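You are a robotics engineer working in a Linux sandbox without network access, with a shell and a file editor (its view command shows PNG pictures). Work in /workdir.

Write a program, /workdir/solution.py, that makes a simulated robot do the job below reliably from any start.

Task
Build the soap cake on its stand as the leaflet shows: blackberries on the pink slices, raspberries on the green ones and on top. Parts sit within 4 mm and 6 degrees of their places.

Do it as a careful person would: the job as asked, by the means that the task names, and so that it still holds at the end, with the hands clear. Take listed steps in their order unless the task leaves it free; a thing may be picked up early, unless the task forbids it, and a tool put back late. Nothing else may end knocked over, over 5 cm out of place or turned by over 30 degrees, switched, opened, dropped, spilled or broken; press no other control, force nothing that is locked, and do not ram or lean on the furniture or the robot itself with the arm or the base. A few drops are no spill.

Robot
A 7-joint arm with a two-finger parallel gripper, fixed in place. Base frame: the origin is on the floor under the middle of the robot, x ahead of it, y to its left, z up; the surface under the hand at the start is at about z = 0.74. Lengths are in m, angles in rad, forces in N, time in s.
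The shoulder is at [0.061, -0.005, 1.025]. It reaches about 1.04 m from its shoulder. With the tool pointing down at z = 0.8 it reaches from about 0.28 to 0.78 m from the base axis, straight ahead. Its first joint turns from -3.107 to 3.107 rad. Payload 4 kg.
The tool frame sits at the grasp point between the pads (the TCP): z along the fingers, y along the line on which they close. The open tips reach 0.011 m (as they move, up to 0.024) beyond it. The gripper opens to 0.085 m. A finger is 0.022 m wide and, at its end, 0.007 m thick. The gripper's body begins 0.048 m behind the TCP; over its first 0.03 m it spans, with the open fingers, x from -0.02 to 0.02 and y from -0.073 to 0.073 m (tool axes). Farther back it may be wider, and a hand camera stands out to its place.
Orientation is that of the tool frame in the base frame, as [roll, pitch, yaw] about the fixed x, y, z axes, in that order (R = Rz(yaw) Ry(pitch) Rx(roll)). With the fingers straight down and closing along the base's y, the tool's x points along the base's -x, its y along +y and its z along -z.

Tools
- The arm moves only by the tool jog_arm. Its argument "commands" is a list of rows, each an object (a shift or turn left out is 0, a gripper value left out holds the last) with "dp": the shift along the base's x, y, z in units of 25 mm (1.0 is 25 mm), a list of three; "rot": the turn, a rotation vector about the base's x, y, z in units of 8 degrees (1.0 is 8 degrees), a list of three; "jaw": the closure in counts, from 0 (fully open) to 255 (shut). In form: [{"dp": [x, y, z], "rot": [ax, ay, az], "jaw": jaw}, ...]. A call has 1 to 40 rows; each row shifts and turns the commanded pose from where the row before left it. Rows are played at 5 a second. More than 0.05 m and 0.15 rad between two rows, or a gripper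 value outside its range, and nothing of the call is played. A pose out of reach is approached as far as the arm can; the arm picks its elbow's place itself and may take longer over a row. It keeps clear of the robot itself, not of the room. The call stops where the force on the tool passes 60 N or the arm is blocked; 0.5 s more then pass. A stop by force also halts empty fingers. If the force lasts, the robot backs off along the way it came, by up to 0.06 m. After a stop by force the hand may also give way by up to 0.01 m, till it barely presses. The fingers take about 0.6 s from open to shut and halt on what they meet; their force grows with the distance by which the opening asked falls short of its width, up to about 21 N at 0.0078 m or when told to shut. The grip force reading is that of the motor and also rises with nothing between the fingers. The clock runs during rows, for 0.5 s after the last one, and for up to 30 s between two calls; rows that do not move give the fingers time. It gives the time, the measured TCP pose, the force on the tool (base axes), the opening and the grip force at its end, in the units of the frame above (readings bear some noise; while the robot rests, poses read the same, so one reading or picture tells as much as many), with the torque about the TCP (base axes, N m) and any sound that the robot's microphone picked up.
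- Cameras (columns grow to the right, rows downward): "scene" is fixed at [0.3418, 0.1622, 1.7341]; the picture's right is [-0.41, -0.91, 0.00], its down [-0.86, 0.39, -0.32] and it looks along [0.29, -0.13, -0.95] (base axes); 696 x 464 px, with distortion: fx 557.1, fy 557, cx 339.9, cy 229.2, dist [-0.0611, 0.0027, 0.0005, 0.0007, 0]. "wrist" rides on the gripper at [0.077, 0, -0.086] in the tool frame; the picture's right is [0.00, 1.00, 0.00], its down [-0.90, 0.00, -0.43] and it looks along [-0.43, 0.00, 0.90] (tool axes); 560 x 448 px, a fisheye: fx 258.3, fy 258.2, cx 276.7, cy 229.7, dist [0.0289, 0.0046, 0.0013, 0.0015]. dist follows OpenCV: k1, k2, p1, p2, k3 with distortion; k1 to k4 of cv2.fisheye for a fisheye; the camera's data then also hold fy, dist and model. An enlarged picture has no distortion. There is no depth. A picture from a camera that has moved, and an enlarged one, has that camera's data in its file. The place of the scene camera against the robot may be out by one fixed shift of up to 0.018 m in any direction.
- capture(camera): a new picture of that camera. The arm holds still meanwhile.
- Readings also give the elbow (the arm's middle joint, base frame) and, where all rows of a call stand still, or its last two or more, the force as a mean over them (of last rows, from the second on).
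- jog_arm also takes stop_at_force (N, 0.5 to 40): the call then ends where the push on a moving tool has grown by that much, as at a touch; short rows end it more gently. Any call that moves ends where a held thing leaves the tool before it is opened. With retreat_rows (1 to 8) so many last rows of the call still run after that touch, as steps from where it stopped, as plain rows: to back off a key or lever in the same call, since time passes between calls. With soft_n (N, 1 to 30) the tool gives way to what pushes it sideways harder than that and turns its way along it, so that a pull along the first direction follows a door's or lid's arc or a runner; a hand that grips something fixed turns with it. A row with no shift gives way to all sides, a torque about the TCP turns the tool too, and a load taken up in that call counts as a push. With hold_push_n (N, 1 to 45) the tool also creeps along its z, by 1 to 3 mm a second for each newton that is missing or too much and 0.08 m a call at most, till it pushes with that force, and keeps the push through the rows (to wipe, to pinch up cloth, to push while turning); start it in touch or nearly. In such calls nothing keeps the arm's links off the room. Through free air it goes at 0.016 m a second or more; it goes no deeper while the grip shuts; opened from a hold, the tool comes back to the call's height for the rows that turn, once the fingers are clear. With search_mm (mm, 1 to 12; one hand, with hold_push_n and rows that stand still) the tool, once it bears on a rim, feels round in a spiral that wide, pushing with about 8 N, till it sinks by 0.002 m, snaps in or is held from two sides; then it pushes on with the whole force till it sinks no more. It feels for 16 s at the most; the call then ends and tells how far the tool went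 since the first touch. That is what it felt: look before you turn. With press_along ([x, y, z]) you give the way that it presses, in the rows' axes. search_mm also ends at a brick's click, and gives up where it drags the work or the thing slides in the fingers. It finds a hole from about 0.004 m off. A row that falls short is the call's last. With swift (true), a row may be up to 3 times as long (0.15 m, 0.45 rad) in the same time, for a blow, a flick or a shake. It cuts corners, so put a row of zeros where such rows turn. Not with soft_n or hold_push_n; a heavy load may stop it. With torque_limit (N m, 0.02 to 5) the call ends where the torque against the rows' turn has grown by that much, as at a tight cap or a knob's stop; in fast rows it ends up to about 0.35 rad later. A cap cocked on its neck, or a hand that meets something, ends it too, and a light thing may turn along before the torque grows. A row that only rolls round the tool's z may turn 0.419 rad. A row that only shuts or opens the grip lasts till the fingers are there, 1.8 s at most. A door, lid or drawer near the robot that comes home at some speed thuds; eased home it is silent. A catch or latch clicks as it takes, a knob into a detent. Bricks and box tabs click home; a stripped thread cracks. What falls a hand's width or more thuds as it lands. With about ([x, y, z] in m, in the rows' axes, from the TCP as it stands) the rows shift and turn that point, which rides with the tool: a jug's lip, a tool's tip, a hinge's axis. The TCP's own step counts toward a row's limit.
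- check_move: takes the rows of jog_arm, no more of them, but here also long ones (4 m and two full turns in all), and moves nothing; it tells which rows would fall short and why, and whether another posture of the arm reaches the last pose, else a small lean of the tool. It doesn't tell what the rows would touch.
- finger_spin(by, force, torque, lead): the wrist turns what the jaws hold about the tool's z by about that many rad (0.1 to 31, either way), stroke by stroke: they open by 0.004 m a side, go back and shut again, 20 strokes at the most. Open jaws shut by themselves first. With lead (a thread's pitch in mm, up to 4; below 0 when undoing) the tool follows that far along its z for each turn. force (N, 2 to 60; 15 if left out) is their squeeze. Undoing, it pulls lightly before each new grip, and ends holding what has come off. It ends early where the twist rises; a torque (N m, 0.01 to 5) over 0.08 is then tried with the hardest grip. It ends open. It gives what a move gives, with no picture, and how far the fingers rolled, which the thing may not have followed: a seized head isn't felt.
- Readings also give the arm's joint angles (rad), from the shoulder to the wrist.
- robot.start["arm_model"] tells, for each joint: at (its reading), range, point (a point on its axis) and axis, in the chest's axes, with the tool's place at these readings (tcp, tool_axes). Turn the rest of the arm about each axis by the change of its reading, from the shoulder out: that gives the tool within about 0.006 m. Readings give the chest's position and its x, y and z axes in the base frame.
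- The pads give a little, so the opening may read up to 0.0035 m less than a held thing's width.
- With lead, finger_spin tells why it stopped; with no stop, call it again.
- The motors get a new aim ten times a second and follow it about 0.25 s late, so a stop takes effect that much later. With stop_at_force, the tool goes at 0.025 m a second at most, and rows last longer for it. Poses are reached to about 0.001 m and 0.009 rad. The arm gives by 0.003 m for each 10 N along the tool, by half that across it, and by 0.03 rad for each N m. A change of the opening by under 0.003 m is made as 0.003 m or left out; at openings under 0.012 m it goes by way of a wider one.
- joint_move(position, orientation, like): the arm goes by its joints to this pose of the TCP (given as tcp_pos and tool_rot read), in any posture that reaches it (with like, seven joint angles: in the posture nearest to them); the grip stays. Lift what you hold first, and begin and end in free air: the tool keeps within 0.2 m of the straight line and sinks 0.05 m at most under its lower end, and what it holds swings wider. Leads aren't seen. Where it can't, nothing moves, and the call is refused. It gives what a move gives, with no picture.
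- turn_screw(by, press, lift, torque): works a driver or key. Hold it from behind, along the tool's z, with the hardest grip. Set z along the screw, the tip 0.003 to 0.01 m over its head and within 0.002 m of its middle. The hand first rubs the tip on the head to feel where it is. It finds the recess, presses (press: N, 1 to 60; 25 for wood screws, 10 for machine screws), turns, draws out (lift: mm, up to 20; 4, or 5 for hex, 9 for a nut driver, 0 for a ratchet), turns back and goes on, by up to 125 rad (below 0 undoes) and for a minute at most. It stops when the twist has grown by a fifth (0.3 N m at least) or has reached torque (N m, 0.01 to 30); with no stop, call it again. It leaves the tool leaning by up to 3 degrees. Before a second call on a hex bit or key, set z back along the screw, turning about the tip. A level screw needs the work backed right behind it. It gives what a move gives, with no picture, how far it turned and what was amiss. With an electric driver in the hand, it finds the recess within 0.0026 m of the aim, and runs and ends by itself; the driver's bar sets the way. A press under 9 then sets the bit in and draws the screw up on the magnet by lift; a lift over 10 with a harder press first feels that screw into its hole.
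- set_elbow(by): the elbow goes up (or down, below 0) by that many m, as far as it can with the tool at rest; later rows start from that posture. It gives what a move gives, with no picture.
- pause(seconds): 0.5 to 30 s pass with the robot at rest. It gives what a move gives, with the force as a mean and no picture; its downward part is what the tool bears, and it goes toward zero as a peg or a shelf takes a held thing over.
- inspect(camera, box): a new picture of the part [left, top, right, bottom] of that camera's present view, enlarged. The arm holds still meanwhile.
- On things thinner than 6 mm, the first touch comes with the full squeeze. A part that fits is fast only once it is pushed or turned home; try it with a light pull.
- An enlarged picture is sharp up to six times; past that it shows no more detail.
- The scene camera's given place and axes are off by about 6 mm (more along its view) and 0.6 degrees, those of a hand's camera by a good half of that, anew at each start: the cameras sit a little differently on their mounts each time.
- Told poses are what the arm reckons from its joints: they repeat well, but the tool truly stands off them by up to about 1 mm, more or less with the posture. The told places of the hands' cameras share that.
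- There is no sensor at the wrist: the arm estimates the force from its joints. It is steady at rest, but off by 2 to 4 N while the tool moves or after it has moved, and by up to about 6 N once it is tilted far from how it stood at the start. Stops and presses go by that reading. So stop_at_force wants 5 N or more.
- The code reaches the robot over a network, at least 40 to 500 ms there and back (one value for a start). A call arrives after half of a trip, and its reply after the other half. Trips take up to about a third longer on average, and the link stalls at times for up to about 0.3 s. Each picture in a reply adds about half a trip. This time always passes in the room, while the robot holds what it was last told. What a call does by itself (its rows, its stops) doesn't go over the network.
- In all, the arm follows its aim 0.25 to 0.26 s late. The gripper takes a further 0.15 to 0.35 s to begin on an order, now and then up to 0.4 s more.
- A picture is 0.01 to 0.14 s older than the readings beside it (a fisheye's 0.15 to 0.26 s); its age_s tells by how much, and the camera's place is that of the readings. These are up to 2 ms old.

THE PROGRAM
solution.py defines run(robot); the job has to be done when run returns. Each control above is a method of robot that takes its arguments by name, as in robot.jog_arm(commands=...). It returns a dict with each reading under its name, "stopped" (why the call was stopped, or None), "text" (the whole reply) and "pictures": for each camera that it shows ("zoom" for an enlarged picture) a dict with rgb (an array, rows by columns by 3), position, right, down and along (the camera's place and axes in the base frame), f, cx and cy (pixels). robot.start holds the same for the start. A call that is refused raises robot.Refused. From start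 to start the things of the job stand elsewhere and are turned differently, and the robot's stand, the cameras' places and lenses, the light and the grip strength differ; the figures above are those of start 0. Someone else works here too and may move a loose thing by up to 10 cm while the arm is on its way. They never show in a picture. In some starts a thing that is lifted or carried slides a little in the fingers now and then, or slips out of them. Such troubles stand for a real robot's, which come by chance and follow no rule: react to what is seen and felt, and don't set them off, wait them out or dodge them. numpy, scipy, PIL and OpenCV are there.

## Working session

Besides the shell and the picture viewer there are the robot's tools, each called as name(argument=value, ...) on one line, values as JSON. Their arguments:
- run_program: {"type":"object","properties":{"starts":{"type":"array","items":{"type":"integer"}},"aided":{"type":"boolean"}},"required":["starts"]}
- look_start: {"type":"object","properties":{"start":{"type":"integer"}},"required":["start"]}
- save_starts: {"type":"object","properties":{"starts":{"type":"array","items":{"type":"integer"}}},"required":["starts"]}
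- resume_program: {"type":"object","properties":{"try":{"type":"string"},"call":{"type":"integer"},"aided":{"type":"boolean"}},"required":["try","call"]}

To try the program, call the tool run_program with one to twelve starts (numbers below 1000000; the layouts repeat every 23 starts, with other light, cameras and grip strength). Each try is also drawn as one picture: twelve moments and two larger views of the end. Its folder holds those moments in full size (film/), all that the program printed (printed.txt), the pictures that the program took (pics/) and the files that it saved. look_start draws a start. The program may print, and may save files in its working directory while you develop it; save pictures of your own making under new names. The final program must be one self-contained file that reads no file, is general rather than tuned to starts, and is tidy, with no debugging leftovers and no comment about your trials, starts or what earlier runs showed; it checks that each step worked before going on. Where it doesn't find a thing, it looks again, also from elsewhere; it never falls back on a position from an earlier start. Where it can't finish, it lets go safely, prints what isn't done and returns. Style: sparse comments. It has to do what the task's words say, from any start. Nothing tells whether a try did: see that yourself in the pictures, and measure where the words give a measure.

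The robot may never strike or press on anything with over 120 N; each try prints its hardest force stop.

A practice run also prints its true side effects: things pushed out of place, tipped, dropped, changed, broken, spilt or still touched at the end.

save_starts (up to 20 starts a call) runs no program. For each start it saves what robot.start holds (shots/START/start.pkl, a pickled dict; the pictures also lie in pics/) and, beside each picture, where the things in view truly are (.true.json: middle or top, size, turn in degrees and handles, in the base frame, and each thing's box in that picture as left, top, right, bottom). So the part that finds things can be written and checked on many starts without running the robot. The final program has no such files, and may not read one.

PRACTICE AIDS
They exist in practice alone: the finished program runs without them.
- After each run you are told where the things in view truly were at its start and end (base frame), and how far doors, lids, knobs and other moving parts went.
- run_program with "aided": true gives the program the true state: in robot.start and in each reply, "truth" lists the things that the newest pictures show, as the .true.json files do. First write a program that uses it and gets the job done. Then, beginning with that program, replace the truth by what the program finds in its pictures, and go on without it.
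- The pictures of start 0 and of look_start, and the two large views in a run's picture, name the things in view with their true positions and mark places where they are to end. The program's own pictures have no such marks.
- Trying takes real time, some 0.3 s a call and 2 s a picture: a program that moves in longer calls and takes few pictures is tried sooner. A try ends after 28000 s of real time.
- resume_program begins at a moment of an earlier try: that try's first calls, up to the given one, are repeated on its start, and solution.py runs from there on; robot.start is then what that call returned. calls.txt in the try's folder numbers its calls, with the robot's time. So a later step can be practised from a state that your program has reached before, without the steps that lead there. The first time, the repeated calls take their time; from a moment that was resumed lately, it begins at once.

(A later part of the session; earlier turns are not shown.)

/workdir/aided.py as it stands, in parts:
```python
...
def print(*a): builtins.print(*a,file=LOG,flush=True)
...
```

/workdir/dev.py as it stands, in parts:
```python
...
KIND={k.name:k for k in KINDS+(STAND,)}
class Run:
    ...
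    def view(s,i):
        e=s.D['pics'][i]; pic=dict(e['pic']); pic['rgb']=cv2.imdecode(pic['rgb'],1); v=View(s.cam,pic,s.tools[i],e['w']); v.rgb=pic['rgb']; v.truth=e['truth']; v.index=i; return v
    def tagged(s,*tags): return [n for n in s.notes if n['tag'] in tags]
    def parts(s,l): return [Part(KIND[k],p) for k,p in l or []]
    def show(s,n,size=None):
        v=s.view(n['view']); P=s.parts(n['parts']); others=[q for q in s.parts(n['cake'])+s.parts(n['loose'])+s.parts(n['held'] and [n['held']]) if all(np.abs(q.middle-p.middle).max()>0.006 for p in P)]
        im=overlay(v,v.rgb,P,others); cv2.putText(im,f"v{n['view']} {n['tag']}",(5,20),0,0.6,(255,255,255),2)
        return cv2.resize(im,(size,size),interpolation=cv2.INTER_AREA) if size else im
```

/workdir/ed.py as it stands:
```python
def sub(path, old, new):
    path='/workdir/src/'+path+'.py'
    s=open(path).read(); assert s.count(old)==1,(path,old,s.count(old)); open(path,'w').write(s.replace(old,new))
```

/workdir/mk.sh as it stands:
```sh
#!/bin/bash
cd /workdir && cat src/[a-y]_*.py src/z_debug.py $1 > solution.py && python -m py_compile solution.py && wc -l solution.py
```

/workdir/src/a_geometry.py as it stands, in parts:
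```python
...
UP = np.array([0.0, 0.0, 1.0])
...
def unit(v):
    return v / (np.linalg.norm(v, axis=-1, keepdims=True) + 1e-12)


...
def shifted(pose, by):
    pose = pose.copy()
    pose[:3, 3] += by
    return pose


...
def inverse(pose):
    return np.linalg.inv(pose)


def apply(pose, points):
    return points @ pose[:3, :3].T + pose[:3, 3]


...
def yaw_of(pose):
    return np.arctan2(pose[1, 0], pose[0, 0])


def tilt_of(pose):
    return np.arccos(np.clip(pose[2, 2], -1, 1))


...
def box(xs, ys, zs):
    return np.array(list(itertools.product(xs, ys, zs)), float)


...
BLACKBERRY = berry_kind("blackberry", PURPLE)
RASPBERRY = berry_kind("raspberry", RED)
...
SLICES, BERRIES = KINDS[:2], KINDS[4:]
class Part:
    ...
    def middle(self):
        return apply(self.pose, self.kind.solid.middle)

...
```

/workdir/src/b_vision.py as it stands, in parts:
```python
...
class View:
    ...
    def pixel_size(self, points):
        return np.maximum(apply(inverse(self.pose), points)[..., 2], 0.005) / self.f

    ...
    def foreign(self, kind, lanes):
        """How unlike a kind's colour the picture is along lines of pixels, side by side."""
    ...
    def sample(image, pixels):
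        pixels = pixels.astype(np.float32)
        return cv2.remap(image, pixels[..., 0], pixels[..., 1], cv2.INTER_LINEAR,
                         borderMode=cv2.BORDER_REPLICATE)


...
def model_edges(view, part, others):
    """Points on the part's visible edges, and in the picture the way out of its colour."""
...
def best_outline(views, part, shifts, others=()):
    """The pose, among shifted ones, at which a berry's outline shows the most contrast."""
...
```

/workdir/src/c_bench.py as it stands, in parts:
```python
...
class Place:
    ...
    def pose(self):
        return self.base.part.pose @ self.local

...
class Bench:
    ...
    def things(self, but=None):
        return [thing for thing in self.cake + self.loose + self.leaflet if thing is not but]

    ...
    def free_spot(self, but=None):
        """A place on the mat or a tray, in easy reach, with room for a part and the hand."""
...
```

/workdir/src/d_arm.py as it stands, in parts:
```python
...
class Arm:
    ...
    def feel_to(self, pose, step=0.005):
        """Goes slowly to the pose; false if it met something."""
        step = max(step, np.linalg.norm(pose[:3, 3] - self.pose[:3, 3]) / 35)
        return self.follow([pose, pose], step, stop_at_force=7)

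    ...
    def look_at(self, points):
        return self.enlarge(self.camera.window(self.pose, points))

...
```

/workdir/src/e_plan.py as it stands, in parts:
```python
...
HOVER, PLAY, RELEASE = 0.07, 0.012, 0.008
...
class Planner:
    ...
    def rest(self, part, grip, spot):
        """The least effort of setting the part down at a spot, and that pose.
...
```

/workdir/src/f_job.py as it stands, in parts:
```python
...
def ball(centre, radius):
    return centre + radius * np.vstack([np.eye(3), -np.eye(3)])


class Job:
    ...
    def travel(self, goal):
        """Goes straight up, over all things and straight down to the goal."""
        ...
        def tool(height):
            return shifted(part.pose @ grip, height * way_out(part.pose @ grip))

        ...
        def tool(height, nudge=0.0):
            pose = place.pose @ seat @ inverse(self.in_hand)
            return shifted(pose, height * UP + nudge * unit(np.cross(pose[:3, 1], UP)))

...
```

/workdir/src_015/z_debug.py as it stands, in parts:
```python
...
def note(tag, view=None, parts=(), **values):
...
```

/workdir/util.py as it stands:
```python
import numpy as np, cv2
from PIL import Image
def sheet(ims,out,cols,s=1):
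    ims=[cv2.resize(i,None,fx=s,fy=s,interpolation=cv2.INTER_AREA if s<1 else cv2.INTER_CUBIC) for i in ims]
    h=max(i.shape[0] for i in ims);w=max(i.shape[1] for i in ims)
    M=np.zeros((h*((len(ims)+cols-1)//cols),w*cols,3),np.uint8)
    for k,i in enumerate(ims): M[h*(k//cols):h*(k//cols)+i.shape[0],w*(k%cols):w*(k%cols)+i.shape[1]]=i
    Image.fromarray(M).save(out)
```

```bash
cd /workdir && cat dev.py; ls runs | tr '\n' ' '; grep -c "held .*berry" runs/0{15,16,17,18,19,20}*/log.txt | tr '\n' ' '
```

```text
import pickle, sys, glob, time
import numpy as np, cv2
from util import sheet
np.set_printoptions(suppress=True,linewidth=200,precision=1)
for f in sorted(glob.glob('/workdir/src/[a-y]_*.py')): exec(compile(open(f).read(),f,'exec'))
PAL=np.array([(120,80,60),(110,110,110),(130,170,210),(255,255,255),(255,240,120),(255,130,170),(0,200,100),(220,0,0),(110,0,200),(0,80,80),(0,0,0)],np.uint8)
def tool_of(l): return frame(l['tcp'],*l['rot'][::-1])
def start_camera(s):
    d=pickle.load(open(f'/workdir/shots/{s%23}/start.pkl','rb')); return Camera(d['pictures']['wrist'],frame(d['tcp_pos'],*d['tool_rot'][::-1]))
def dots(im,px,col,r=1.0,s=1):
    for u in px: cv2.circle(im,tuple(np.round(np.clip((u+.5)*s-.5,-2000,3000)*16).astype(int)),int(16*r),col,-1,cv2.LINE_AA,4)
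    return im
def overlay(view,rgb,parts,others=(),s=1):
    im=cv2.resize(rgb,None,fx=s,fy=s,interpolation=cv2.INTER_CUBIC) if s!=1 else rgb.copy()
    for p in parts:
        P,o=model_edges(view,p,[q for q in (*parts,*others) if q is not p]); dots(im,view.pixels(P),(255,255,0),s=s)
    for c in cv2.findContours(view.hidden,cv2.RETR_LIST,cv2.CHAIN_APPROX_NONE)[0]: cv2.polylines(im,[(c*s).astype(np.int32)],True,(0,255,255))
    return im
def load9(s):
    D=pickle.load(open(f'/workdir/runs/009_start{s}/log.pkl','rb')); cam=start_camera(s)
    h=np.vstack([log_colours(l['pic']['rgb'])[0][::4,::4].reshape(-1,2) for l in D['log'][:5]]); m=np.array([0.24,-0.15])
    for r in (0.15,0.1,0.06,0.04): m=np.median(h[np.linalg.norm(h-m,axis=1)<r],0)
    cam.cast[:]=m
    t=[t for t in D['truth'] if t['name']=='cake stand'][0]
    V=[View(cam,l['pic'],tool_of(l),l['w']) for l in D['log']]
    for v,l in zip(V,D['log']): v.rgb=l['pic']['rgb']
    st=Part(STAND,frame(np.r_[t['centre'][:2],0.74])); calibrate(cam,st,V[6:])
    return D,cam,V,st,t
KIND={k.name:k for k in KINDS+(STAND,)}
class Run:
        if not path.startswith('runs'): path='runs/'+path
        s.D=pickle.load(open(f'/workdir/{path}/log.pkl','rb')); s.cam=Camera.__new__(Camera); vars(s.cam).update(s.D['camera']); s.notes=s.D['notes']
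        C={n['call']:n['reply'] for n in s.notes if n['tag']=='call'}; s.tools=[]; r=None
        for c in range(1,max(C)+3):
            if c in C: r=C[c]
            else: s.tools.append(frame(r['tcp_pos'],*r['tool_rot'][::-1]))
    def recal(s):
        n=s.tagged('calibrated'); t=[t for t in s.view(5).truth or [] if t['name']=='cake stand']
        st=s.parts(n[0]['parts'])[0] if n else Part(STAND,frame(np.r_[t[0]['centre'][:2],0.74]))
        s.cam.error=np.eye(4); V=[s.view(i) for i in range(5,10)]; calibrate(s.cam,st,V); st.pose=frame(st.pose[:3,3],rib_yaw(st,V)); s.stand=st; s.tstand=t and t[0]; return s
    def view(s,i):
        e=s.D['pics'][i]; pic=dict(e['pic']); pic['rgb']=cv2.imdecode(pic['rgb'],1); v=View(s.cam,pic,s.tools[i],e['w']); v.rgb=pic['rgb']; v.truth=e['truth']; v.index=i; return v
    def tagged(s,*tags): return [n for n in s.notes if n['tag'] in tags]
    def parts(s,l): return [Part(KIND[k],p) for k,p in l or []]
    def show(s,n,size=None):
        v=s.view(n['view']); P=s.parts(n['parts']); others=[q for q in s.parts(n['cake'])+s.parts(n['loose'])+s.parts(n['held'] and [n['held']]) if all(np.abs(q.middle-p.middle).max()>0.006 for p in P)]
        im=overlay(v,v.rgb,P,others); cv2.putText(im,f"v{n['view']} {n['tag']}",(5,20),0,0.6,(255,255,255),2)
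        return cv2.resize(im,(size,size),interpolation=cv2.INTER_AREA) if size else im
002_start0 003_start0 004_start0 005_start0 006_start0 007_start1 007_start2 007_start3 007_start4 007_start5 007_start6 007_start7 007_start8 008_start7 009_start0 009_start1 009_start10 009_start11 009_start2 009_start3 009_start4 009_start5 009_start6 009_start7 009_start8 009_start9 010_start0 011_start1 011_start2 011_start3 011_start4 011_start5 011_start6 012_start1 012_start2 012_start3 012_start4 013_start0 014_start0 014_start1 015_start0 015_start1 016_start0 016_start5 017_start5 018_start0 018_start5 019_start2 019_start8 020_start3 020_start5 020_start6 020_start7 020_start8 020_start9 runs/015_start0/log.txt:1 runs/015_start1/log.txt:1 runs/016_start0/log.txt:1 runs/016_start5/log.txt:4 runs/017_start5/log.txt:0 runs/018_start0/log.txt:5 runs/018_start5/log.txt:3 runs/019_start2/log.txt:16 runs/019_start8/log.txt:15 runs/020_start3/log.txt:9 runs/020_start5/log.txt:12 runs/020_start6/log.txt:11 runs/020_start7/log.txt:9 runs/020_start8/log.txt:11 runs/020_start9/log.txt:11 
```

```bash
cd /workdir && cat > t30.py <<'E'
from dev import *
import os
# held-berry data set: (view, part as believed, others, true shift along the check axis or None)
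def dataset(runs):
    out=[]
    for run in runs:
        try: R=Run(run)
        except Exception as e: continue
        for n in R.tagged('held'):
            if 'berry' not in n['parts'][0][0]: continue
            v=R.view(n['view']); kind=KIND[n['parts'][0][0]]
            part=Part(kind,v.tool@n['in_hand']); others=R.parts(n['cake'])+R.parts(n['loose'])
            T=[t for t in v.truth or [] if t['name']==kind.name and np.linalg.norm(np.array(t['centre'])-part.middle)<0.02]
            d=(np.array(T[0]['centre'])-part.middle)@v.tool[:3,:3]*1000 if T else None
            out.append((run,v,part,others,d,n))
    return out
if __name__=='__main__':
    for run,v,part,others,d,n in dataset(sys.argv[1:]):
        if d is not None and np.linalg.norm(d)>2.5 or n['values'].get('slid'): print(run,v.index,part.kind.name,'true',d,'seen',n['values'].get('shift'),round(part.middle[2],3))
E
python t30.py $(cd runs; ls -d 01[1-9]* 020*)
```

```text
018_start0 13 blackberry true None seen [ 3.9 -0.  -2.3] 0.827
018_start0 33 blackberry true None seen [-7.7  0.   4.7] 0.827
018_start0 64 raspberry true None seen [ 3.8  0.  -2.4] 0.827
018_start5 28 raspberry true None seen [ 2.6 -0.  -1.6] 0.827
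018_start5 38 raspberry true None seen [ 3.8 -0.  -2.4] 0.827
019_start2 13 blackberry true None seen [ 5.5  0.  -3.4] 0.827
019_start2 37 raspberry true None seen [ 3.4 -0.  -2.1] 0.827
019_start2 95 raspberry true None seen [ 3.4  0.  -2.1] 0.826
019_start2 119 blackberry true None seen [ 3.   0.  -1.8] 0.827
019_start8 37 raspberry true None seen [-2.5  0.   1.6] 0.827
020_start5 201 blackberry true None seen [ 6.7 -0.   2. ] 0.865
020_start5 202 blackberry true None seen [-6.7 -0.  -2. ] 0.825
020_start5 245 raspberry true None seen [8.9 0.  1.3] 0.916
020_start5 246 raspberry true None seen [-8.9  0.  -1.3] 0.824
020_start6 122 raspberry true None seen [-5.4  0.  -0.8] 0.916
020_start6 123 raspberry true None seen [4.4 0.  0.7] 0.825
020_start8 121 raspberry true None seen [7.2 0.  2.2] 0.916
020_start8 122 raspberry true None seen [-8.6 -0.  -2.6] 0.825
020_start9 123 raspberry true None seen [-4.9  0.  -0.8] 0.916
020_start9 124 raspberry true None seen [4.4 0.  0.7] 0.825
```

```bash
cd /workdir && cat > t31.py <<'E'
from t30 import *
D=dataset(sorted(os.path.basename(p) for p in glob.glob('runs/020*')+glob.glob('runs/01[12]*')))
D=[d for d in D if d[2].middle[2]>0.84]
print(len(D))
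S=np.arange(-0.009,0.0091,0.0005)
def curves(view,part,others):
    shifts=np.outer(S,unit(np.cross(view.tool[:3,1],UP)))
    points, outward = model_edges(view, part, others)
    pixels, step = view.pixels(points + shifts[:, None]), 0.001 * outward / view.pixel_size(part.middle)
    inside, outside = ([pixels + side * k * step for k in (0.7, 1.5, 2.5)] for side in (-1, 1))
    clear = (view.sample(view.hidden, inside[-1]) | view.sample(view.hidden, outside[-1])) == 0
    return view.foreign(part.kind, outside), view.foreign(part.kind, inside), clear
variants={'now':lambda o,i:o-i}
for cap in (0.6,0.7,0.8,0.9):
  for w in (1,2,3):
    variants[f'cap{cap} w{w}']=lambda o,i,cap=cap,w=w: (np.minimum(o,cap)-0.45)-w*(np.minimum(i,cap)-0.45)
res={k:[] for k in variants}
for run,v,part,others,d,n in D:
    for off in (0,0.004,-0.004,0.006,-0.006):
        p=Part(part.kind,shifted(part.pose,off*unit(np.cross(v.tool[:3,1],UP))))
        o,i,c=curves(v,p,others)
        if part.kind is BLACKBERRY:
            b=np.percentile(i,10)-0.45; o=o-b; i=i-b
        for k,f in variants.items():
            sc=(f(o,i)*c).sum(1)/100-2*abs(S); res[k].append((off,S[sc.argmax()],part.kind is RASPBERRY))
for k,r in res.items():
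    r=np.array(r); z=r[:,0]==0
    print(k,'false',[(abs(r[z&(r[:,2]==q),1])>0.0027).sum() for q in (0,1)],'of',z.sum(),'missed',[(abs(r[~z&(r[:,2]==q),1])<0.0027).sum() for q in (0,1)],'of',(~z).sum(),'rms0',np.sqrt(np.mean(r[z,1]**2))*1000)
E
python t31.py | sed 's/np.int64//g'
```

```text
107
now false [(2), (5)] of 107 missed [(17), (24)] of 428 rms0 2.16114801613947
cap0.6 w1 false [(16), (12)] of 107 missed [(114), (113)] of 428 rms0 2.3541571899018043
cap0.6 w2 false [(24), (21)] of 107 missed [(89), (101)] of 428 rms0 3.199737138736454
cap0.6 w3 false [(27), (23)] of 107 missed [(85), (98)] of 428 rms0 3.5772515947250096
cap0.7 w1 false [(15), (5)] of 107 missed [(85), (75)] of 428 rms0 2.2324078614386504
cap0.7 w2 false [(23), (9)] of 107 missed [(76), (73)] of 428 rms0 2.7564707219779243
cap0.7 w3 false [(28), (15)] of 107 missed [(74), (72)] of 428 rms0 3.503002717296003
cap0.8 w1 false [(16), (3)] of 107 missed [(68), (52)] of 428 rms0 2.3065327784239122
cap0.8 w2 false [(20), (5)] of 107 missed [(63), (52)] of 428 rms0 2.547676236417705
cap0.8 w3 false [(24), (6)] of 107 missed [(66), (54)] of 428 rms0 2.8465424181483328
cap0.9 w1 false [(14), (4)] of 107 missed [(56), (34)] of 428 rms0 2.1676249977431823
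cap0.9 w2 false [(17), (5)] of 107 missed [(58), (32)] of 428 rms0 2.541248497340166
cap0.9 w3 false [(21), (4)] of 107 missed [(57), (34)] of 428 rms0 2.8010345218371318
```

```bash
cd /workdir && cat > t32.py <<'E'
from t30 import *
runs=sorted(os.path.basename(p) for p in glob.glob('runs/020*'))
S=np.arange(-0.009,0.0091,0.0005)
def skin(view,pose,pts,lo=0.3,hi=1.5):
    blur=0.001/view.pixel_size(pose[:3,3]); f,c=(cv2.GaussianBlur(view.light,(0,0),k*blur) for k in (lo,hi))
    return f-c
ims=[]
for run in runs:
    R=Run(run); last=None
    for n in R.notes:
        if n['tag']=='sight': last=n
        if n['tag']=='held' and 'berry' in n['parts'][0][0] and n['parts'][0][1][2,3]>0.83:
            kind=KIND[n['parts'][0][0]]; a=R.view(last['view']); b=R.view(n['view'])
            pa=last['parts'][0][1]; pb=b.tool@n['in_hand']
            # plane through the middle facing the camera, in camera axes
            g=box(np.arange(-14,15)*0.0005,np.arange(-14,15)*0.0005,[-0.008]); g=g[np.hypot(g[:,0],g[:,1])<0.007]
            def patch(v,pose,extra):
                m=apply(pose,kind.solid.middle); z=unit(m-v.eye); x=unit(np.cross(v.pose[:3,1],z)); y=np.cross(z,x)
                P=m+g@np.array([x,y,z]); sh=extra@np.array([x,y,z])
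                return v.sample(skin(v,pose,None),v.pixels(P[None]+sh[:,None]))
            A=patch(a,pa,np.zeros((1,3)))[0]; E=box(np.arange(-4,5)*0.0005,np.arange(-18,19)*0.0005,[0]); B=patch(b,pb,E)
            c=unit(B-B.mean(1,keepdims=True))@unit(A-A.mean()); k=c.argmax(); far=np.linalg.norm(E-E[k],axis=1)>0.002
            print(run,b.index,kind.name[:5],E[k,:2]*1000,'%.2f next %.2f'%(c[k],c[far].max()),'outline',n['values']['shift'][0].round(1))
E
python t32.py
```

```text
020_start3 95 black [-1.  0.] 0.48 next 0.30 outline -0.5
020_start3 100 black [-0.5  0. ] 0.86 next 0.17 outline 0.0
020_start3 105 black [-0.5  0. ] 0.70 next 0.33 outline 0.0
020_start3 110 black [ 0.5 -1.5] 0.64 next 0.27 outline 1.0
020_start3 118 raspb [-1.5 -0.5] 0.33 next 0.28 outline 0.5
020_start3 123 raspb [-0.5  0. ] 0.81 next 0.25 outline 0.5
020_start3 128 raspb [-0.5  0. ] 0.85 next 0.21 outline 0.0
020_start3 133 raspb [-0.5  0. ] 0.85 next 0.24 outline 0.0
020_start3 141 raspb [0.5 0. ] 0.75 next 0.27 outline 0.4
020_start5 186 black [0.5 0. ] 0.70 next 0.28 outline 0.0
020_start5 191 black [1.  0.5] 0.42 next 0.25 outline -0.5
020_start5 196 black [0. 0.] 0.71 next 0.21 outline 0.0
020_start5 201 black [ 0.  -0.5] 0.63 next 0.29 outline 6.7
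020_start5 214 black [1. 0.] 0.54 next 0.29 outline 0.0
020_start5 222 raspb [0. 0.] 0.40 next 0.29 outline 0.5
020_start5 227 raspb [ 1.  -0.5] 0.72 next 0.26 outline 0.5
020_start5 232 raspb [ 0.5 -0.5] 0.74 next 0.17 outline 0.5
020_start5 237 raspb [ 0.5 -0.5] 0.72 next 0.33 outline 0.5
020_start5 245 raspb [-0.5  1. ] 0.43 next 0.29 outline 8.9
020_start6 76 black [ 0.5 -0.5] 0.85 next 0.16 outline 0.0
020_start6 81 black [0. 0.] 0.75 next 0.17 outline -0.0
020_start6 86 black [ 0.5 -0.5] 0.82 next 0.28 outline 0.5
020_start6 91 black [0. 0.] 0.82 next 0.35 outline -0.0
020_start6 99 raspb [ 0.  -0.5] 0.74 next 0.15 outline 0.5
020_start6 104 raspb [0. 0.] 0.73 next 0.15 outline 0.0
020_start6 109 raspb [0. 0.] 0.83 next 0.31 outline 0.0
020_start6 114 raspb [2.  8.5] 0.32 next 0.22 outline 0.5
020_start6 122 raspb [1. 1.] 0.68 next 0.30 outline -5.4
020_start6 135 raspb [ 0.5 -0.5] 0.66 next 0.23 outline 0.0
020_start7 77 black [-0.5  0. ] 0.80 next 0.43 outline 0.0
020_start7 82 black [-0.5  0. ] 0.81 next 0.39 outline 0.5
020_start7 87 black [-0.5 -0.5] 0.75 next 0.24 outline 0.5
020_start7 92 black [-0.5 -0.5] 0.76 next 0.36 outline -0.0
020_start7 100 raspb [-0.5  0. ] 0.83 next 0.37 outline 0.0
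020_start7 105 raspb [-0.5  0. ] 0.82 next 0.40 outline -0.0
020_start7 110 raspb [-0.5  0. ] 0.75 next 0.18 outline 0.5
020_start7 115 raspb [-0.5  0. ] 0.86 next 0.34 outline -0.0
020_start7 123 raspb [-0.5  0. ] 0.87 next 0.35 outline -0.0
020_start8 75 black [-0.5  0.5] 0.50 next 0.23 outline -1.5
020_start8 80 black [0. 0.] 0.82 next 0.19 outline -0.0
020_start8 85 black [ 0.  -0.5] 0.71 next 0.18 outline 0.5
020_start8 90 black [0. 0.] 0.82 next 0.35 outline -0.5
020_start8 98 raspb [ 0.  -0.5] 0.81 next 0.21 outline 0.5
020_start8 103 raspb [-0.5  0. ] 0.79 next 0.40 outline 0.5
020_start8 108 raspb [-0.5  0. ] 0.76 next 0.32 outline 0.5
020_start8 113 raspb [ 2.  -5.5] 0.34 next 0.29 outline 1.0
020_start8 121 raspb [-0.5  2.5] 0.27 next 0.23 outline 7.2
020_start8 134 raspb [0.5 5. ] 0.22 next 0.20 outline -1.0
020_start9 77 black [ 0.5 -0.5] 0.78 next 0.34 outline 0.5
020_start9 82 black [ 0.  -0.5] 0.43 next 0.28 outline -0.0
020_start9 87 black [0.5 0. ] 0.73 next 0.26 outline -0.0
020_start9 92 black [0.5 0. ] 0.71 next 0.41 outline -0.0
020_start9 100 raspb [ 0.5 -0.5] 0.72 next 0.26 outline 0.5
020_start9 105 raspb [ 0.5 -0.5] 0.76 next 0.29 outline 0.0
020_start9 110 raspb [ 0.5 -0.5] 0.60 next 0.18 outline 0.5
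020_start9 115 raspb [0.5 0. ] 0.77 next 0.36 outline -0.0
020_start9 123 raspb [-0.5  8. ] 0.31 next 0.29 outline -4.9
020_start9 136 raspb [ 0.5 -0.5] 0.63 next 0.26 outline -1.0
```

```bash
cd /workdir && cat > e1.py <<'E'
from ed import sub
sub('f_job','''    def sight_held(self, view):
        """Finds how the held part sits in the fingers; false if it can't go on the cake like that.

        The distance of a round part shows poorly, so it is corrected only after a clear slide."""
        part, others = self.held, self.bench.things()
        part.pose = view.tool @ self.in_hand
        before = part.pose  # dbg
        middle = part.middle
        sight, closing = unit(middle - view.eye), view.tool[:3, 1]
        if part.kind in BERRIES:
            shifts = np.outer(np.arange(-0.009, 0.0091, 0.0005), unit(np.cross(closing, UP)))
            pose = best_outline([view], part, shifts, others)
            slid = np.linalg.norm(pose - part.pose) > 0.0027
            note("held", view, [Part(part.kind, pose)], slid=slid, shift=(pose - part.pose)[:3, 3] @ view.tool[:3, :3] * 1000)
            self.in_hand = inverse(view.tool) @ pose if slid else self.in_hand
            return not slid
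''','''    def berry_slide(self, view):
        """How far the held berry seems to have slid, in tool axes; zero if hardly at all."""
        berry = self.held
        berry.pose = view.tool @ self.in_hand
        shifts = np.outer(np.arange(-0.009, 0.0091, 0.0005), unit(np.cross(view.tool[:3, 1], UP)))
        shift = (best_outline([view], berry, shifts, self.bench.things()) - berry.pose)[:3, 3]
        note("held", view, [berry], shift=shift @ view.tool[:3, :3] * 1000)
        return shift @ view.tool[:3, :3] * (np.linalg.norm(shift) > 0.0027)

    def berry_steady(self, view):
        """Whether the held berry has kept its place in the fingers.

        The cake behind it can mislead, so a slide counts only if it shows over a bare spot too."""
        if self.berry_slide(view).any():
            if self.berry_slide(self.carry_aside()[1]).any():
                return False
            self.travel(view.tool)
        return True

    def sight_held(self, view):
        """Finds how the held part sits in the fingers; false if that doesn't show.

        The distance of a round part shows poorly, so it is corrected only after a clear slide."""
        part, others = self.held, self.bench.things()
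        part.pose = view.tool @ self.in_hand
        before = part.pose  # dbg
        middle = part.middle
        sight, closing = unit(middle - view.eye), view.tool[:3, 1]
''')
sub('f_job','''            if not self.sight_held(view):
                return False
''','''            if not (self.berry_steady if kind in BERRIES else self.sight_held)(view):
                return False
''')
sub('f_job','''    def set_aside(self):
        """Stands the held part on a free spot."""
        arm, part = self.arm, self.held
        spot = self.bench.free_spot()
        pose = self.planner.rest(part, inverse(self.in_hand), spot)[1]
        if pose is None:
            pose = arm.pose @ self.in_hand
            pose[:3, 3] = spot
        self.travel(shifted(pose @ inverse(self.in_hand), HOVER * UP))
        self.sight_held(arm.look_at(ball(arm.pose[:3, 3], 0.05)))
        tool = pose @ inverse(self.in_hand)
''','''    def carry_aside(self):
        """Takes the held part over a free spot; gives the pose for it there and a view of it."""
        arm, spot = self.arm, self.bench.free_spot()
        pose = self.planner.rest(self.held, inverse(self.in_hand), spot)[1]
        if pose is None:
            pose = arm.pose @ self.in_hand
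            pose[:3, 3] = spot
        self.travel(shifted(pose @ inverse(self.in_hand), HOVER * UP))
        return pose, arm.look_at(ball(arm.pose[:3, 3], 0.05))

    def set_aside(self):
        """Stands the held part on a free spot."""
        arm, part = self.arm, self.held
        pose, view = self.carry_aside()
        if part.kind in BERRIES:
            self.in_hand = shifted(self.in_hand, self.berry_slide(view))
        else:
            self.sight_held(view)
        tool, level = pose @ inverse(self.in_hand), self.bench.level(pose[:3, 3])
''')
sub('f_job','''        if arm.feel_to(shifted(tool, (spot[2] + 0.008 - lowest) * UP)):
            arm.feel_to(shifted(tool, (spot[2] - 0.002 - lowest) * UP), 0.002)''','''        if arm.feel_to(shifted(tool, (level + 0.008 - lowest) * UP)):
            arm.feel_to(shifted(tool, (level - 0.002 - lowest) * UP), 0.002)''')
sub('f_job','''np.r_[part.middle[:2], spot[2]], yaw_of(part.pose))''','''np.r_[part.middle[:2], level], yaw_of(part.pose))''')
E
python e1.py
cat > t33.py <<'E'
import re,glob,collections,numpy as np
D=collections.defaultdict(list)
for f in glob.glob('runs/01[89]*/log.txt')+glob.glob('runs/020*/log.txt'):
    for l in open(f):
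        m=re.match(r'c\d+ sight v(\d+) (.*?) \[.*share=([\d.]+) edges=([\d.]+)',l)
        if m: D[m[2]].append((float(m[4]),float(m[3]),f[5:-8],m[1]))
for k,v in D.items():
    v.sort(); print(k,len(v),'edges low:',[(e,s,r[:3]+r[9:],i) for e,s,r,i in v[:9]])
E
python t33.py
```

```text
blackberry 150 edges low: [(0.81, 0.97, '0180', '94'), (0.84, 0.94, '0180', '92'), (0.85, 0.83, '0198', '118'), (0.88, 0.83, '0198', '70'), (0.88, 0.96, '0198', '117'), (0.89, 0.99, '0198', '116'), (0.9, 0.91, '0192', '128'), (0.91, 0.77, '0198', '22'), (0.91, 0.96, '0180', '93')]
raspberry 144 edges low: [(0.85, 0.89, '0198', '94'), (0.91, 0.93, '0198', '92'), (0.92, 0.92, '0198', '93'), (0.93, 0.87, '0198', '46'), (0.94, 0.92, '0192', '104'), (0.94, 0.93, '0206', '133'), (0.95, 0.87, '0209', '122'), (0.95, 0.92, '0198', '103'), (0.95, 0.92, '0206', '121')]
green slice 80 edges low: [(0.04082, 0.14, '0209', '33'), (0.22, 0.33, '0207', '43'), (0.95, 0.97, '0185', '22'), (0.95, 0.97, '0203', '35'), (0.95, 0.97, '0203', '45'), (0.95, 0.97, '0205', '49'), (0.95, 0.97, '0205', '60'), (0.95, 0.97, '0206', '36'), (0.95, 0.97, '0208', '35')]
pink slice 107 edges low: [(0.02804, 0.22, '0205', '35'), (0.23, 0.82, '0205', '33'), (0.42, 0.88, '0205', '20'), (0.54, 0.77, '0205', '21'), (0.56, 0.82, '0205', '145'), (0.58, 0.82, '0205', '22'), (0.58, 0.93, '0205', '128'), (0.58, 0.94, '0205', '96'), (0.6, 0.94, '0205', '112')]
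core 21 edges low: [(0.86, 0.96, '0207', '58'), (0.88, 0.98, '0207', '59'), (0.9, 0.92, '0206', '59'), (0.91, 0.98, '0207', '60'), (0.91, 0.98, '0208', '58'), (0.91, 0.99, '0203', '56'), (0.92, 0.96, '0203', '58'), (0.92, 0.99, '0203', '57'), (0.93, 0.93, '0206', '57')]
tier 24 edges low: [(0.86, 0.92, '0205', '175'), (0.87, 0.9, '0205', '167'), (0.89, 0.89, '0205', '168'), (0.89, 0.89, '0209', '67'), (0.89, 0.94, '0205', '176'), (0.9, 0.93, '0209', '68'), (0.9, 0.94, '0206', '65'), (0.9, 0.94, '0208', '64'), (0.91, 0.88, '0205', '169')]
```

```bash
cd /workdir && cat > e1.py <<'E'
from ed import sub
sub('f_job','''        if min(share, edges) < 0.4 or share + edges < 1.2:''','''        if min(share, edges) < (0.65 if tilt_of(part.pose) < 0.1 else 0.5):''')
E
python e1.py && ./mk.sh
```

```text
1830 solution.py
```

run_program(starts=[0,1,2,4,10,11], aided=true)

```text
start 0: the program ran to its end; ended at 870 s after 519 calls; force stops 0; side effects: none; picture: runs/021_start0/film.png
truly, at the start (base frame, m): cake stand middle [0.55, 0.033, 0.766], turned -98.0 degrees; pink cake slice middle [0.532, 0.317, 0.771], turned 90.0 degrees; soap blackberry middle [0.722, 0.343, 0.754], turned -90.0 degrees; green cake slice middle [0.629, 0.317, 0.771], turned 90.0 degrees; big soap raspberry middle [0.722, 0.243, 0.754], turned -90.0 degrees; pink cake slice middle [0.532, -0.29, 0.771], turned -84.0 degrees; soap blackberry middle [0.722, 0.293, 0.754], turned -90.0 degrees; green cake slice middle [0.618, -0.183, 0.771], turned 96.0 degrees; big soap raspberry middle [0.722, 0.193, 0.754], turned -90.0 degrees; pink cake slice middle [0.629, -0.28, 0.771], turned -84.0 degrees; soap blackberry middle [0.708, -0.147, 0.754], turned -84.0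 degrees; green cake slice middle [0.522, -0.193, 0.771], turned 96.0 degrees; big soap raspberry middle [0.719, -0.246, 0.754], turned -84.0 degrees; pink cake slice middle [0.629, 0.219, 0.771], turned -90.0 degrees; soap blackberry middle [0.713, -0.197, 0.754], turned -84.0 degrees; green cake slice middle [0.532, 0.219, 0.771], turned -90.0 degrees
truly, at the end (base frame, m): cake stand middle [0.55, 0.033, 0.766], turned -98.0 degrees; pink cake slice middle [0.558, 0.089, 0.813], turned 82.0 degrees; soap blackberry middle [0.493, 0.041, 0.844], turned -158.0 degrees; green cake slice middle [0.505, -0.001, 0.813], turned -144.0 degrees; big soap raspberry middle [0.585, -0.013, 0.844], turned -164.0 degrees; pink cake slice middle [0.606, 0.026, 0.813], turned -8.0 degrees; soap blackberry middle [0.541, -0.025, 0.844], turned -170.0 degrees; green cake slice middle [0.595, 0.067, 0.813], turned 37.0 degrees; big soap raspberry middle [0.595, 0.068, 0.844], turned 1.0 degrees; pink cake slice middle [0.494, 0.042, 0.813], turned 172.0 degrees; soap blackberry middle [0.607, 0.026, 0.844], turned -11.0 degrees; green cake slice middle [0.516, 0.078, 0.813], turned 127.0 degrees; big soap raspberry middle [0.515, 0.079, 0.844], turned -133.0 degrees; pink cake slice middle [0.541, -0.024, 0.813], turned -98.0 degrees; soap blackberry middle [0.558, 0.09, 0.844], turned -142.0 degrees; green cake slice middle [0.583, -0.011, 0.813], turned -53.0 degrees
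Looking again: the green slice is not where it was.
Looking again: the green slice slipped out of the fingers.
The cake is built.

start 1: the program ran to its end; ended at 187 s after 106 calls; force stops 0; side effects: none; picture: runs/021_start1/film.png
truly, at the start (base frame, m): cake stand middle [0.56, 0.041, 0.766], turned -91.0 degrees; pink cake slice middle [0.534, 0.314, 0.771], turned 90.0 degrees; soap blackberry middle [0.724, 0.34, 0.754], turned -90.0 degrees; green cake slice middle [0.631, 0.314, 0.771], turned 90.0 degrees; big soap raspberry middle [0.724, 0.24, 0.754], turned -90.0 degrees; pink cake slice middle [0.413, -0.263, 0.771], turned -105.0 degrees; soap blackberry middle [0.724, 0.29, 0.754], turned -90.0 degrees; green cake slice middle [0.531, -0.193, 0.771], turned 75.0 degrees; big soap raspberry middle [0.724, 0.19, 0.754], turned -90.0 degrees; pink cake slice middle [0.507, -0.288, 0.771], turned -105.0 degrees; soap blackberry middle [0.628, -0.192, 0.754], turned -105.0 degrees; green cake slice middle [0.438, -0.169, 0.771], turned 75.0 degrees; big soap raspberry middle [0.603, -0.288, 0.754], turned -105.0 degrees; pink cake slice middle [0.631, 0.216, 0.771], turned -90.0 degrees; soap blackberry middle [0.615, -0.24, 0.754], turned -105.0 degrees; green cake slice middle [0.534, 0.216, 0.771], turned -90.0 degrees
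truly, at the end (base frame, m): cake stand middle [0.56, 0.041, 0.766], turned -91.0 degrees; pink cake slice middle [0.536, 0.284, 0.771], turned 91.0 degrees; soap blackberry middle [0.724, 0.34, 0.754], turned -90.0 degrees; green cake slice middle [0.631, 0.314, 0.771], turned 90.0 degrees; big soap raspberry middle [0.724, 0.24, 0.754], turned -90.0 degrees; pink cake slice middle [0.504, 0.043, 0.813], turned 179.0 degrees; soap blackberry middle [0.724, 0.29, 0.754], turned -90.0 degrees; green cake slice middle [0.531, -0.193, 0.771], turned 75.0 degrees; big soap raspberry middle [0.724, 0.19, 0.754], turned -90.0 degrees; pink cake slice middle [0.615, 0.04, 0.813], turned -1.0 degrees; soap blackberry middle [0.628, -0.192, 0.754], turned -105.0 degrees; green cake slice middle [0.438, -0.169, 0.771], turned 75.0 degrees; big soap raspberry middle [0.603, -0.288, 0.754], turned -105.0 degrees; pink cake slice middle [0.559, -0.015, 0.813], turned -91.0 degrees; soap blackberry middle [0.615, -0.24, 0.754], turned -105.0 degrees; green cake slice middle [0.534, 0.216, 0.771], turned -90.0 degrees
Looking again: the pink slice is not where it was.
Looking again: the fingers met something.
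Giving up: no pink slice can be taken.
Not done: a pink slice is not checked, a pink slice is missing, a pink slice is not checked, a pink slice is not checked, a green slice is missing, a green slice is missing, a green slice is missing, a green slice is missing, a core is missing, a tier is missing, a blackberry is missing, a blackberry is missing, a blackberry is missing, a blackberry is missing, a raspberry is missing, a raspberry is missing, a raspberry is missing, a raspberry is missing, a raspberry is missing.

start 2: the program ran to its end; ended at 953 s after 500 calls; force stops 0; side effects: none; picture: runs/021_start2/film.png
truly, at the start (base frame, m): cake stand middle [0.598, 0.02, 0.766], turned -90.0 degrees; pink cake slice middle [0.504, 0.323, 0.771], turned 90.0 degrees; soap blackberry middle [0.694, 0.349, 0.754], turned -90.0 degrees; green cake slice middle [0.601, 0.323, 0.771], turned 90.0 degrees; big soap raspberry middle [0.694, 0.249, 0.754], turned -90.0 degrees; pink cake slice middle [0.475, -0.286, 0.771], turned -89.0 degrees; soap blackberry middle [0.694, 0.299, 0.754], turned -90.0 degrees; green cake slice middle [0.57, -0.187, 0.771], turned 91.0 degrees; big soap raspberry middle [0.694, 0.199, 0.754], turned -90.0 degrees; pink cake slice middle [0.572, -0.284, 0.771], turned -89.0 degrees; soap blackberry middle [0.662, -0.159, 0.754], turned -89.0 degrees; green cake slice middle [0.473, -0.189, 0.771], turned 91.0 degrees; big soap raspberry middle [0.664, -0.259, 0.754], turned -89.0 degrees; pink cake slice middle [0.601, 0.225, 0.771], turned -90.0 degrees; soap blackberry middle [0.663, -0.209, 0.754], turned -89.0 degrees; green cake slice middle [0.504, 0.225, 0.771], turned -90.0 degrees
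truly, at the end (base frame, m): cake stand middle [0.598, 0.02, 0.766], turned -90.0 degrees; pink cake slice middle [0.598, 0.076, 0.813], turned 90.0 degrees; soap blackberry middle [0.542, 0.021, 0.844], turned -129.0 degrees; green cake slice middle [0.558, 0.061, 0.813], turned 136.0 degrees; big soap raspberry middle [0.558, 0.061, 0.844], turned -94.0 degrees; pink cake slice middle [0.542, 0.021, 0.813], turned -179.0 degrees; soap blackberry middle [0.655, 0.02, 0.844], turned -71.0 degrees; green cake slice middle [0.637, 0.061, 0.813], turned 45.0 degrees; big soap raspberry middle [0.638, 0.062, 0.844], turned 7.0 degrees; pink cake slice middle [0.655, 0.02, 0.813], turned 0.0 degrees; soap blackberry middle [0.599, -0.037, 0.844], turned -68.0 degrees; green cake slice middle [0.638, -0.019, 0.813], turned -44.0 degrees; big soap raspberry middle [0.639, -0.02, 0.844], turned -39.0 degrees; pink cake slice middle [0.599, -0.036, 0.813], turned -90.0 degrees; soap blackberry middle [0.599, 0.078, 0.844], turned 69.0 degrees; green cake slice middle [0.559, -0.02, 0.813], turned -135.0 degrees
The cake is built.

start 4: the program ran to its end; ended at 958 s after 513 calls; force stops 0; side effects: none; picture: runs/021_start4/film.png
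truly, at the start (base frame, m): cake stand middle [0.558, 0.027, 0.766], turned -93.0 degrees; pink cake slice middle [0.51, 0.302, 0.771], turned 96.0 degrees; soap blackberry middle [0.696, 0.346, 0.754], turned -84.0 degrees; green cake slice middle [0.606, 0.311, 0.771], turned 96.0 degrees; big soap raspberry middle [0.706, 0.247, 0.754], turned -84.0 degrees; pink cake slice middle [0.471, -0.26, 0.771], turned -100.0 degrees; soap blackberry middle [0.701, 0.296, 0.754], turned -84.0 degrees; green cake slice middle [0.583, -0.181, 0.771], turned 80.0 degrees; big soap raspberry middle [0.711, 0.197, 0.754], turned -84.0 degrees; pink cake slice middle [0.566, -0.277, 0.771], turned -100.0 degrees; soap blackberry middle [0.679, -0.172, 0.754], turned -100.0 degrees; green cake slice middle [0.488, -0.164, 0.771], turned 80.0 degrees; big soap raspberry middle [0.662, -0.27, 0.754], turned -100.0 degrees; pink cake slice middle [0.616, 0.214, 0.771], turned -84.0 degrees; soap blackberry middle [0.671, -0.221, 0.754], turned -100.0 degrees; green cake slice middle [0.519, 0.205, 0.771], turned -84.0 degrees
truly, at the end (base frame, m): cake stand middle [0.558, 0.027, 0.766], turned -93.0 degrees; pink cake slice middle [0.561, 0.083, 0.813], turned 86.0 degrees; soap blackberry middle [0.499, 0.03, 0.844], turned -159.0 degrees; green cake slice middle [0.521, 0.069, 0.813], turned 131.0 degrees; big soap raspberry middle [0.513, -0.011, 0.844], turned -51.0 degrees; pink cake slice middle [0.5, 0.031, 0.813], turned 176.0 degrees; soap blackberry middle [0.555, -0.032, 0.844], turned -165.0 degrees; green cake slice middle [0.6, 0.065, 0.813], turned 42.0 degrees; big soap raspberry middle [0.52, 0.07, 0.844], turned 165.0 degrees; pink cake slice middle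 [0.614, 0.023, 0.813], turned -3.0 degrees; soap blackberry middle [0.616, 0.023, 0.844], turned 12.0 degrees; green cake slice middle [0.595, -0.015, 0.813], turned -49.0 degrees; big soap raspberry middle [0.602, 0.066, 0.844], turned -159.0 degrees; pink cake slice middle [0.554, -0.031, 0.813], turned -92.0 degrees; soap blackberry middle [0.561, 0.085, 0.844], turned 46.0 degrees; green cake slice middle [0.515, -0.011, 0.813], turned -138.0 degrees
The cake is built.

start 10: the program ran to its end; ended at 909 s after 469 calls; force stops 0; side effects: none; picture: runs/021_start10/film.png
truly, at the start (base frame, m): cake stand middle [0.555, 0.025, 0.766], turned 88.0 degrees; pink cake slice middle [0.524, 0.307, 0.771], turned 90.0 degrees; soap blackberry middle [0.714, 0.334, 0.754], turned -90.0 degrees; green cake slice middle [0.621, 0.307, 0.771], turned 90.0 degrees; big soap raspberry middle [0.714, 0.234, 0.754], turned -90.0 degrees; pink cake slice middle [0.501, -0.298, 0.771], turned -89.0 degrees; soap blackberry middle [0.714, 0.284, 0.754], turned -90.0 degrees; green cake slice middle [0.596, -0.199, 0.771], turned 91.0 degrees; big soap raspberry middle [0.714, 0.184, 0.754], turned -90.0 degrees; pink cake slice middle [0.598, -0.296, 0.771], turned -89.0 degrees; soap blackberry middle [0.689, -0.171, 0.754], turned -89.0 degrees; green cake slice middle [0.499, -0.201, 0.771], turned 91.0 degrees; big soap raspberry middle [0.69, -0.271, 0.754], turned -89.0 degrees; pink cake slice middle [0.621, 0.209, 0.771], turned -90.0 degrees; soap blackberry middle [0.69, -0.221, 0.754], turned -89.0 degrees; green cake slice middle [0.524, 0.209, 0.771], turned -90.0 degrees
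truly, at the end (base frame, m): cake stand middle [0.555, 0.025, 0.766], turned 88.0 degrees; pink cake slice middle [0.557, 0.081, 0.813], turned 87.0 degrees; soap blackberry middle [0.498, 0.028, 0.844], turned -152.0 degrees; green cake slice middle [0.517, 0.067, 0.813], turned 132.0 degrees; big soap raspberry middle [0.512, -0.013, 0.844], turned -50.0 degrees; pink cake slice middle [0.499, 0.028, 0.813], turned 177.0 degrees; soap blackberry middle [0.551, -0.032, 0.844], turned -66.0 degrees; green cake slice middle [0.597, 0.063, 0.813], turned 42.0 degrees; big soap raspberry middle [0.596, 0.063, 0.844], turned -157.0 degrees; pink cake slice middle [0.612, 0.023, 0.813], turned -3.0 degrees; soap blackberry middle [0.612, 0.022, 0.844], turned 15.0 degrees; green cake slice middle [0.513, -0.013, 0.813], turned -139.0 degrees; big soap raspberry middle [0.594, -0.017, 0.844], turned 176.0 degrees; pink cake slice middle [0.551, -0.032, 0.813], turned -93.0 degrees; soap blackberry middle [0.557, 0.082, 0.844], turned -111.0 degrees; green cake slice middle [0.593, -0.017, 0.813], turned -47.0 degrees
Looking again: the pink slice slipped out of the fingers.
The cake is built.

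start 11: the program ran to its end; ended at 701 s after 411 calls; force stops 0; side effects: none; picture: runs/021_start11/film.png
truly, at the start (base frame, m): cake stand middle [0.585, 0.033, 0.766], turned -97.0 degrees; pink cake slice middle [0.518, 0.317, 0.771], turned 92.0 degrees; soap blackberry middle [0.707, 0.35, 0.754], turned -88.0 degrees; green cake slice middle [0.614, 0.32, 0.771], turned 92.0 degrees; big soap raspberry middle [0.71, 0.25, 0.754], turned -88.0 degrees; pink cake slice middle [0.523, -0.271, 0.771], turned -91.0 degrees; soap blackberry middle [0.708, 0.3, 0.754], turned -88.0 degrees; green cake slice middle [0.622, -0.176, 0.771], turned 89.0 degrees; big soap raspberry middle [0.712, 0.2, 0.754], turned -88.0 degrees; pink cake slice middle [0.62, -0.273, 0.771], turned -91.0 degrees; soap blackberry middle [0.716, -0.152, 0.754], turned -91.0 degrees; green cake slice middle [0.526, -0.173, 0.771], turned 89.0 degrees; big soap raspberry middle [0.714, -0.252, 0.754], turned -91.0 degrees; pink cake slice middle [0.618, 0.223, 0.771], turned -88.0 degrees; soap blackberry middle [0.715, -0.202, 0.754], turned -91.0 degrees; green cake slice middle [0.521, 0.219, 0.771], turned -88.0 degrees
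truly, at the end (base frame, m): cake stand middle [0.585, 0.033, 0.766], turned -97.0 degrees; pink cake slice middle [0.593, 0.089, 0.813], turned 82.0 degrees; soap blackberry middle [0.529, 0.041, 0.844], turned -135.0 degrees; green cake slice middle [0.619, -0.012, 0.813], turned -53.0 degrees; big soap raspberry middle [0.633, 0.068, 0.844], turned -75.0 degrees; pink cake slice middle [0.53, 0.041, 0.813], turned 172.0 degrees; soap blackberry middle [0.578, -0.022, 0.844], turned -170.0 degrees; green cake slice middle [0.551, 0.078, 0.813], turned 127.0 degrees; big soap raspberry middle [0.621, -0.013, 0.844], turned 155.0 degrees; pink cake slice middle [0.641, 0.026, 0.813], turned -7.0 degrees; soap blackberry middle [0.594, 0.09, 0.844], turned -120.0 degrees; green cake slice middle [0.631, 0.067, 0.813], turned 37.0 degrees; big soap raspberry middle [0.54, 0.0, 0.844], turned -10.0 degrees; pink cake slice middle [0.578, -0.022, 0.813], turned -97.0 degrees; soap blackberry middle [0.642, 0.025, 0.844], turned -152.0 degrees; green cake slice middle [0.541, -0.001, 0.813], turned -142.0 degrees
The cake is built.
```

```bash
cd /workdir && python score.py 021_start{0,2,4,10,11}; grep -v " search " runs/021_start1/log.txt | tail -14 | cut -c1-220; python - <<'E'
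from dev import *
R=Run('021_start1'); N=R.tagged('sight')[-3:]+R.tagged('search')[-1:]
cv2.imwrite('v.png',np.hstack([R.show(n,400) for n in N])[...,::-1])
E
```

```text
021_start0 slice n=8 2.0mm 1deg berry n=7 1.8mm 0deg | own n 19 max 0.55 top [0.18, 0.42, 0.38] | The cake is built.
021_start2 slice n=8 1.5mm 1deg berry n=7 1.7mm 0deg | own n 19 max 0.52 top [0.34, 0.42, 0.36] | The cake is built.
021_start4 slice n=8 2.3mm 1deg berry n=7 2.6mm 0deg | own n 19 max 0.54 top [0.17, 0.49, 0.29] | The cake is built.
021_start10 slice n=8 2.3mm 2deg berry n=7 2.1mm 0deg | own n 19 max 0.55 top [0.21, 0.55, 0.25] | The cake is built.
021_start11 slice n=8 1.9mm 1deg berry n=7 3.0mm 0deg | own n 19 max 0.47 top [0.16, 0.4, 0.25] | The cake is built.
c78 sight v23 pink slice [413.2, -263.2, 771.0] share=0.95 edges=1.00
c80 sight v24 pink slice [413.5, -263.4, 771.0] share=0.90 edges=1.00
c81 gripped    opening=0.0525 slack=[0.5 0.7 1.3] lean=0.15
c88 held v25 pink slice [503.8, 44.4, 833.4] edges=1.00 share=0.89 free=0.43 shift=[0.0 0.3 0.6] pitch=-0.01312
c88 cake v25 stand [559.7, 41.2, 765.9] edges=0.99 shift=[-0.4 -1.2 -0.1]
c91 put    short=[-0.2 0.1 -0.3] entry=9.00
c94 cake v26 stand [559.8, 41.3, 765.9] edges=1.00 shift=[0.1 0.1 -0.0]
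c94 measure v26 pink slice [503.7, 42.9, 813.0] n=1 edges=1.00 share=0.97 seen=1.00 miss=[0.2 0.2 0.0] used=0.05965
c98 sight v27 pink slice [536.7, 284.7, 771.0] share=0.99 edges=1.00
c100 sight v28 pink slice [536.6, 284.5, 771.0] share=0.97 edges=1.00
c101   STOP jog_arm stopped in row 6: the force on the tool changed by as much as was asked; the commanded pose now lies on the row's line, as far along as the tool got [0.5355, 0.2847, 0.8056] [0.6, 0.8, 2.3] []
c102 surprise    why=the fingers met something
c105 stuck    why=no pink slice can be taken
calls 106 pics 30 cpu 10 sim 186.6
```

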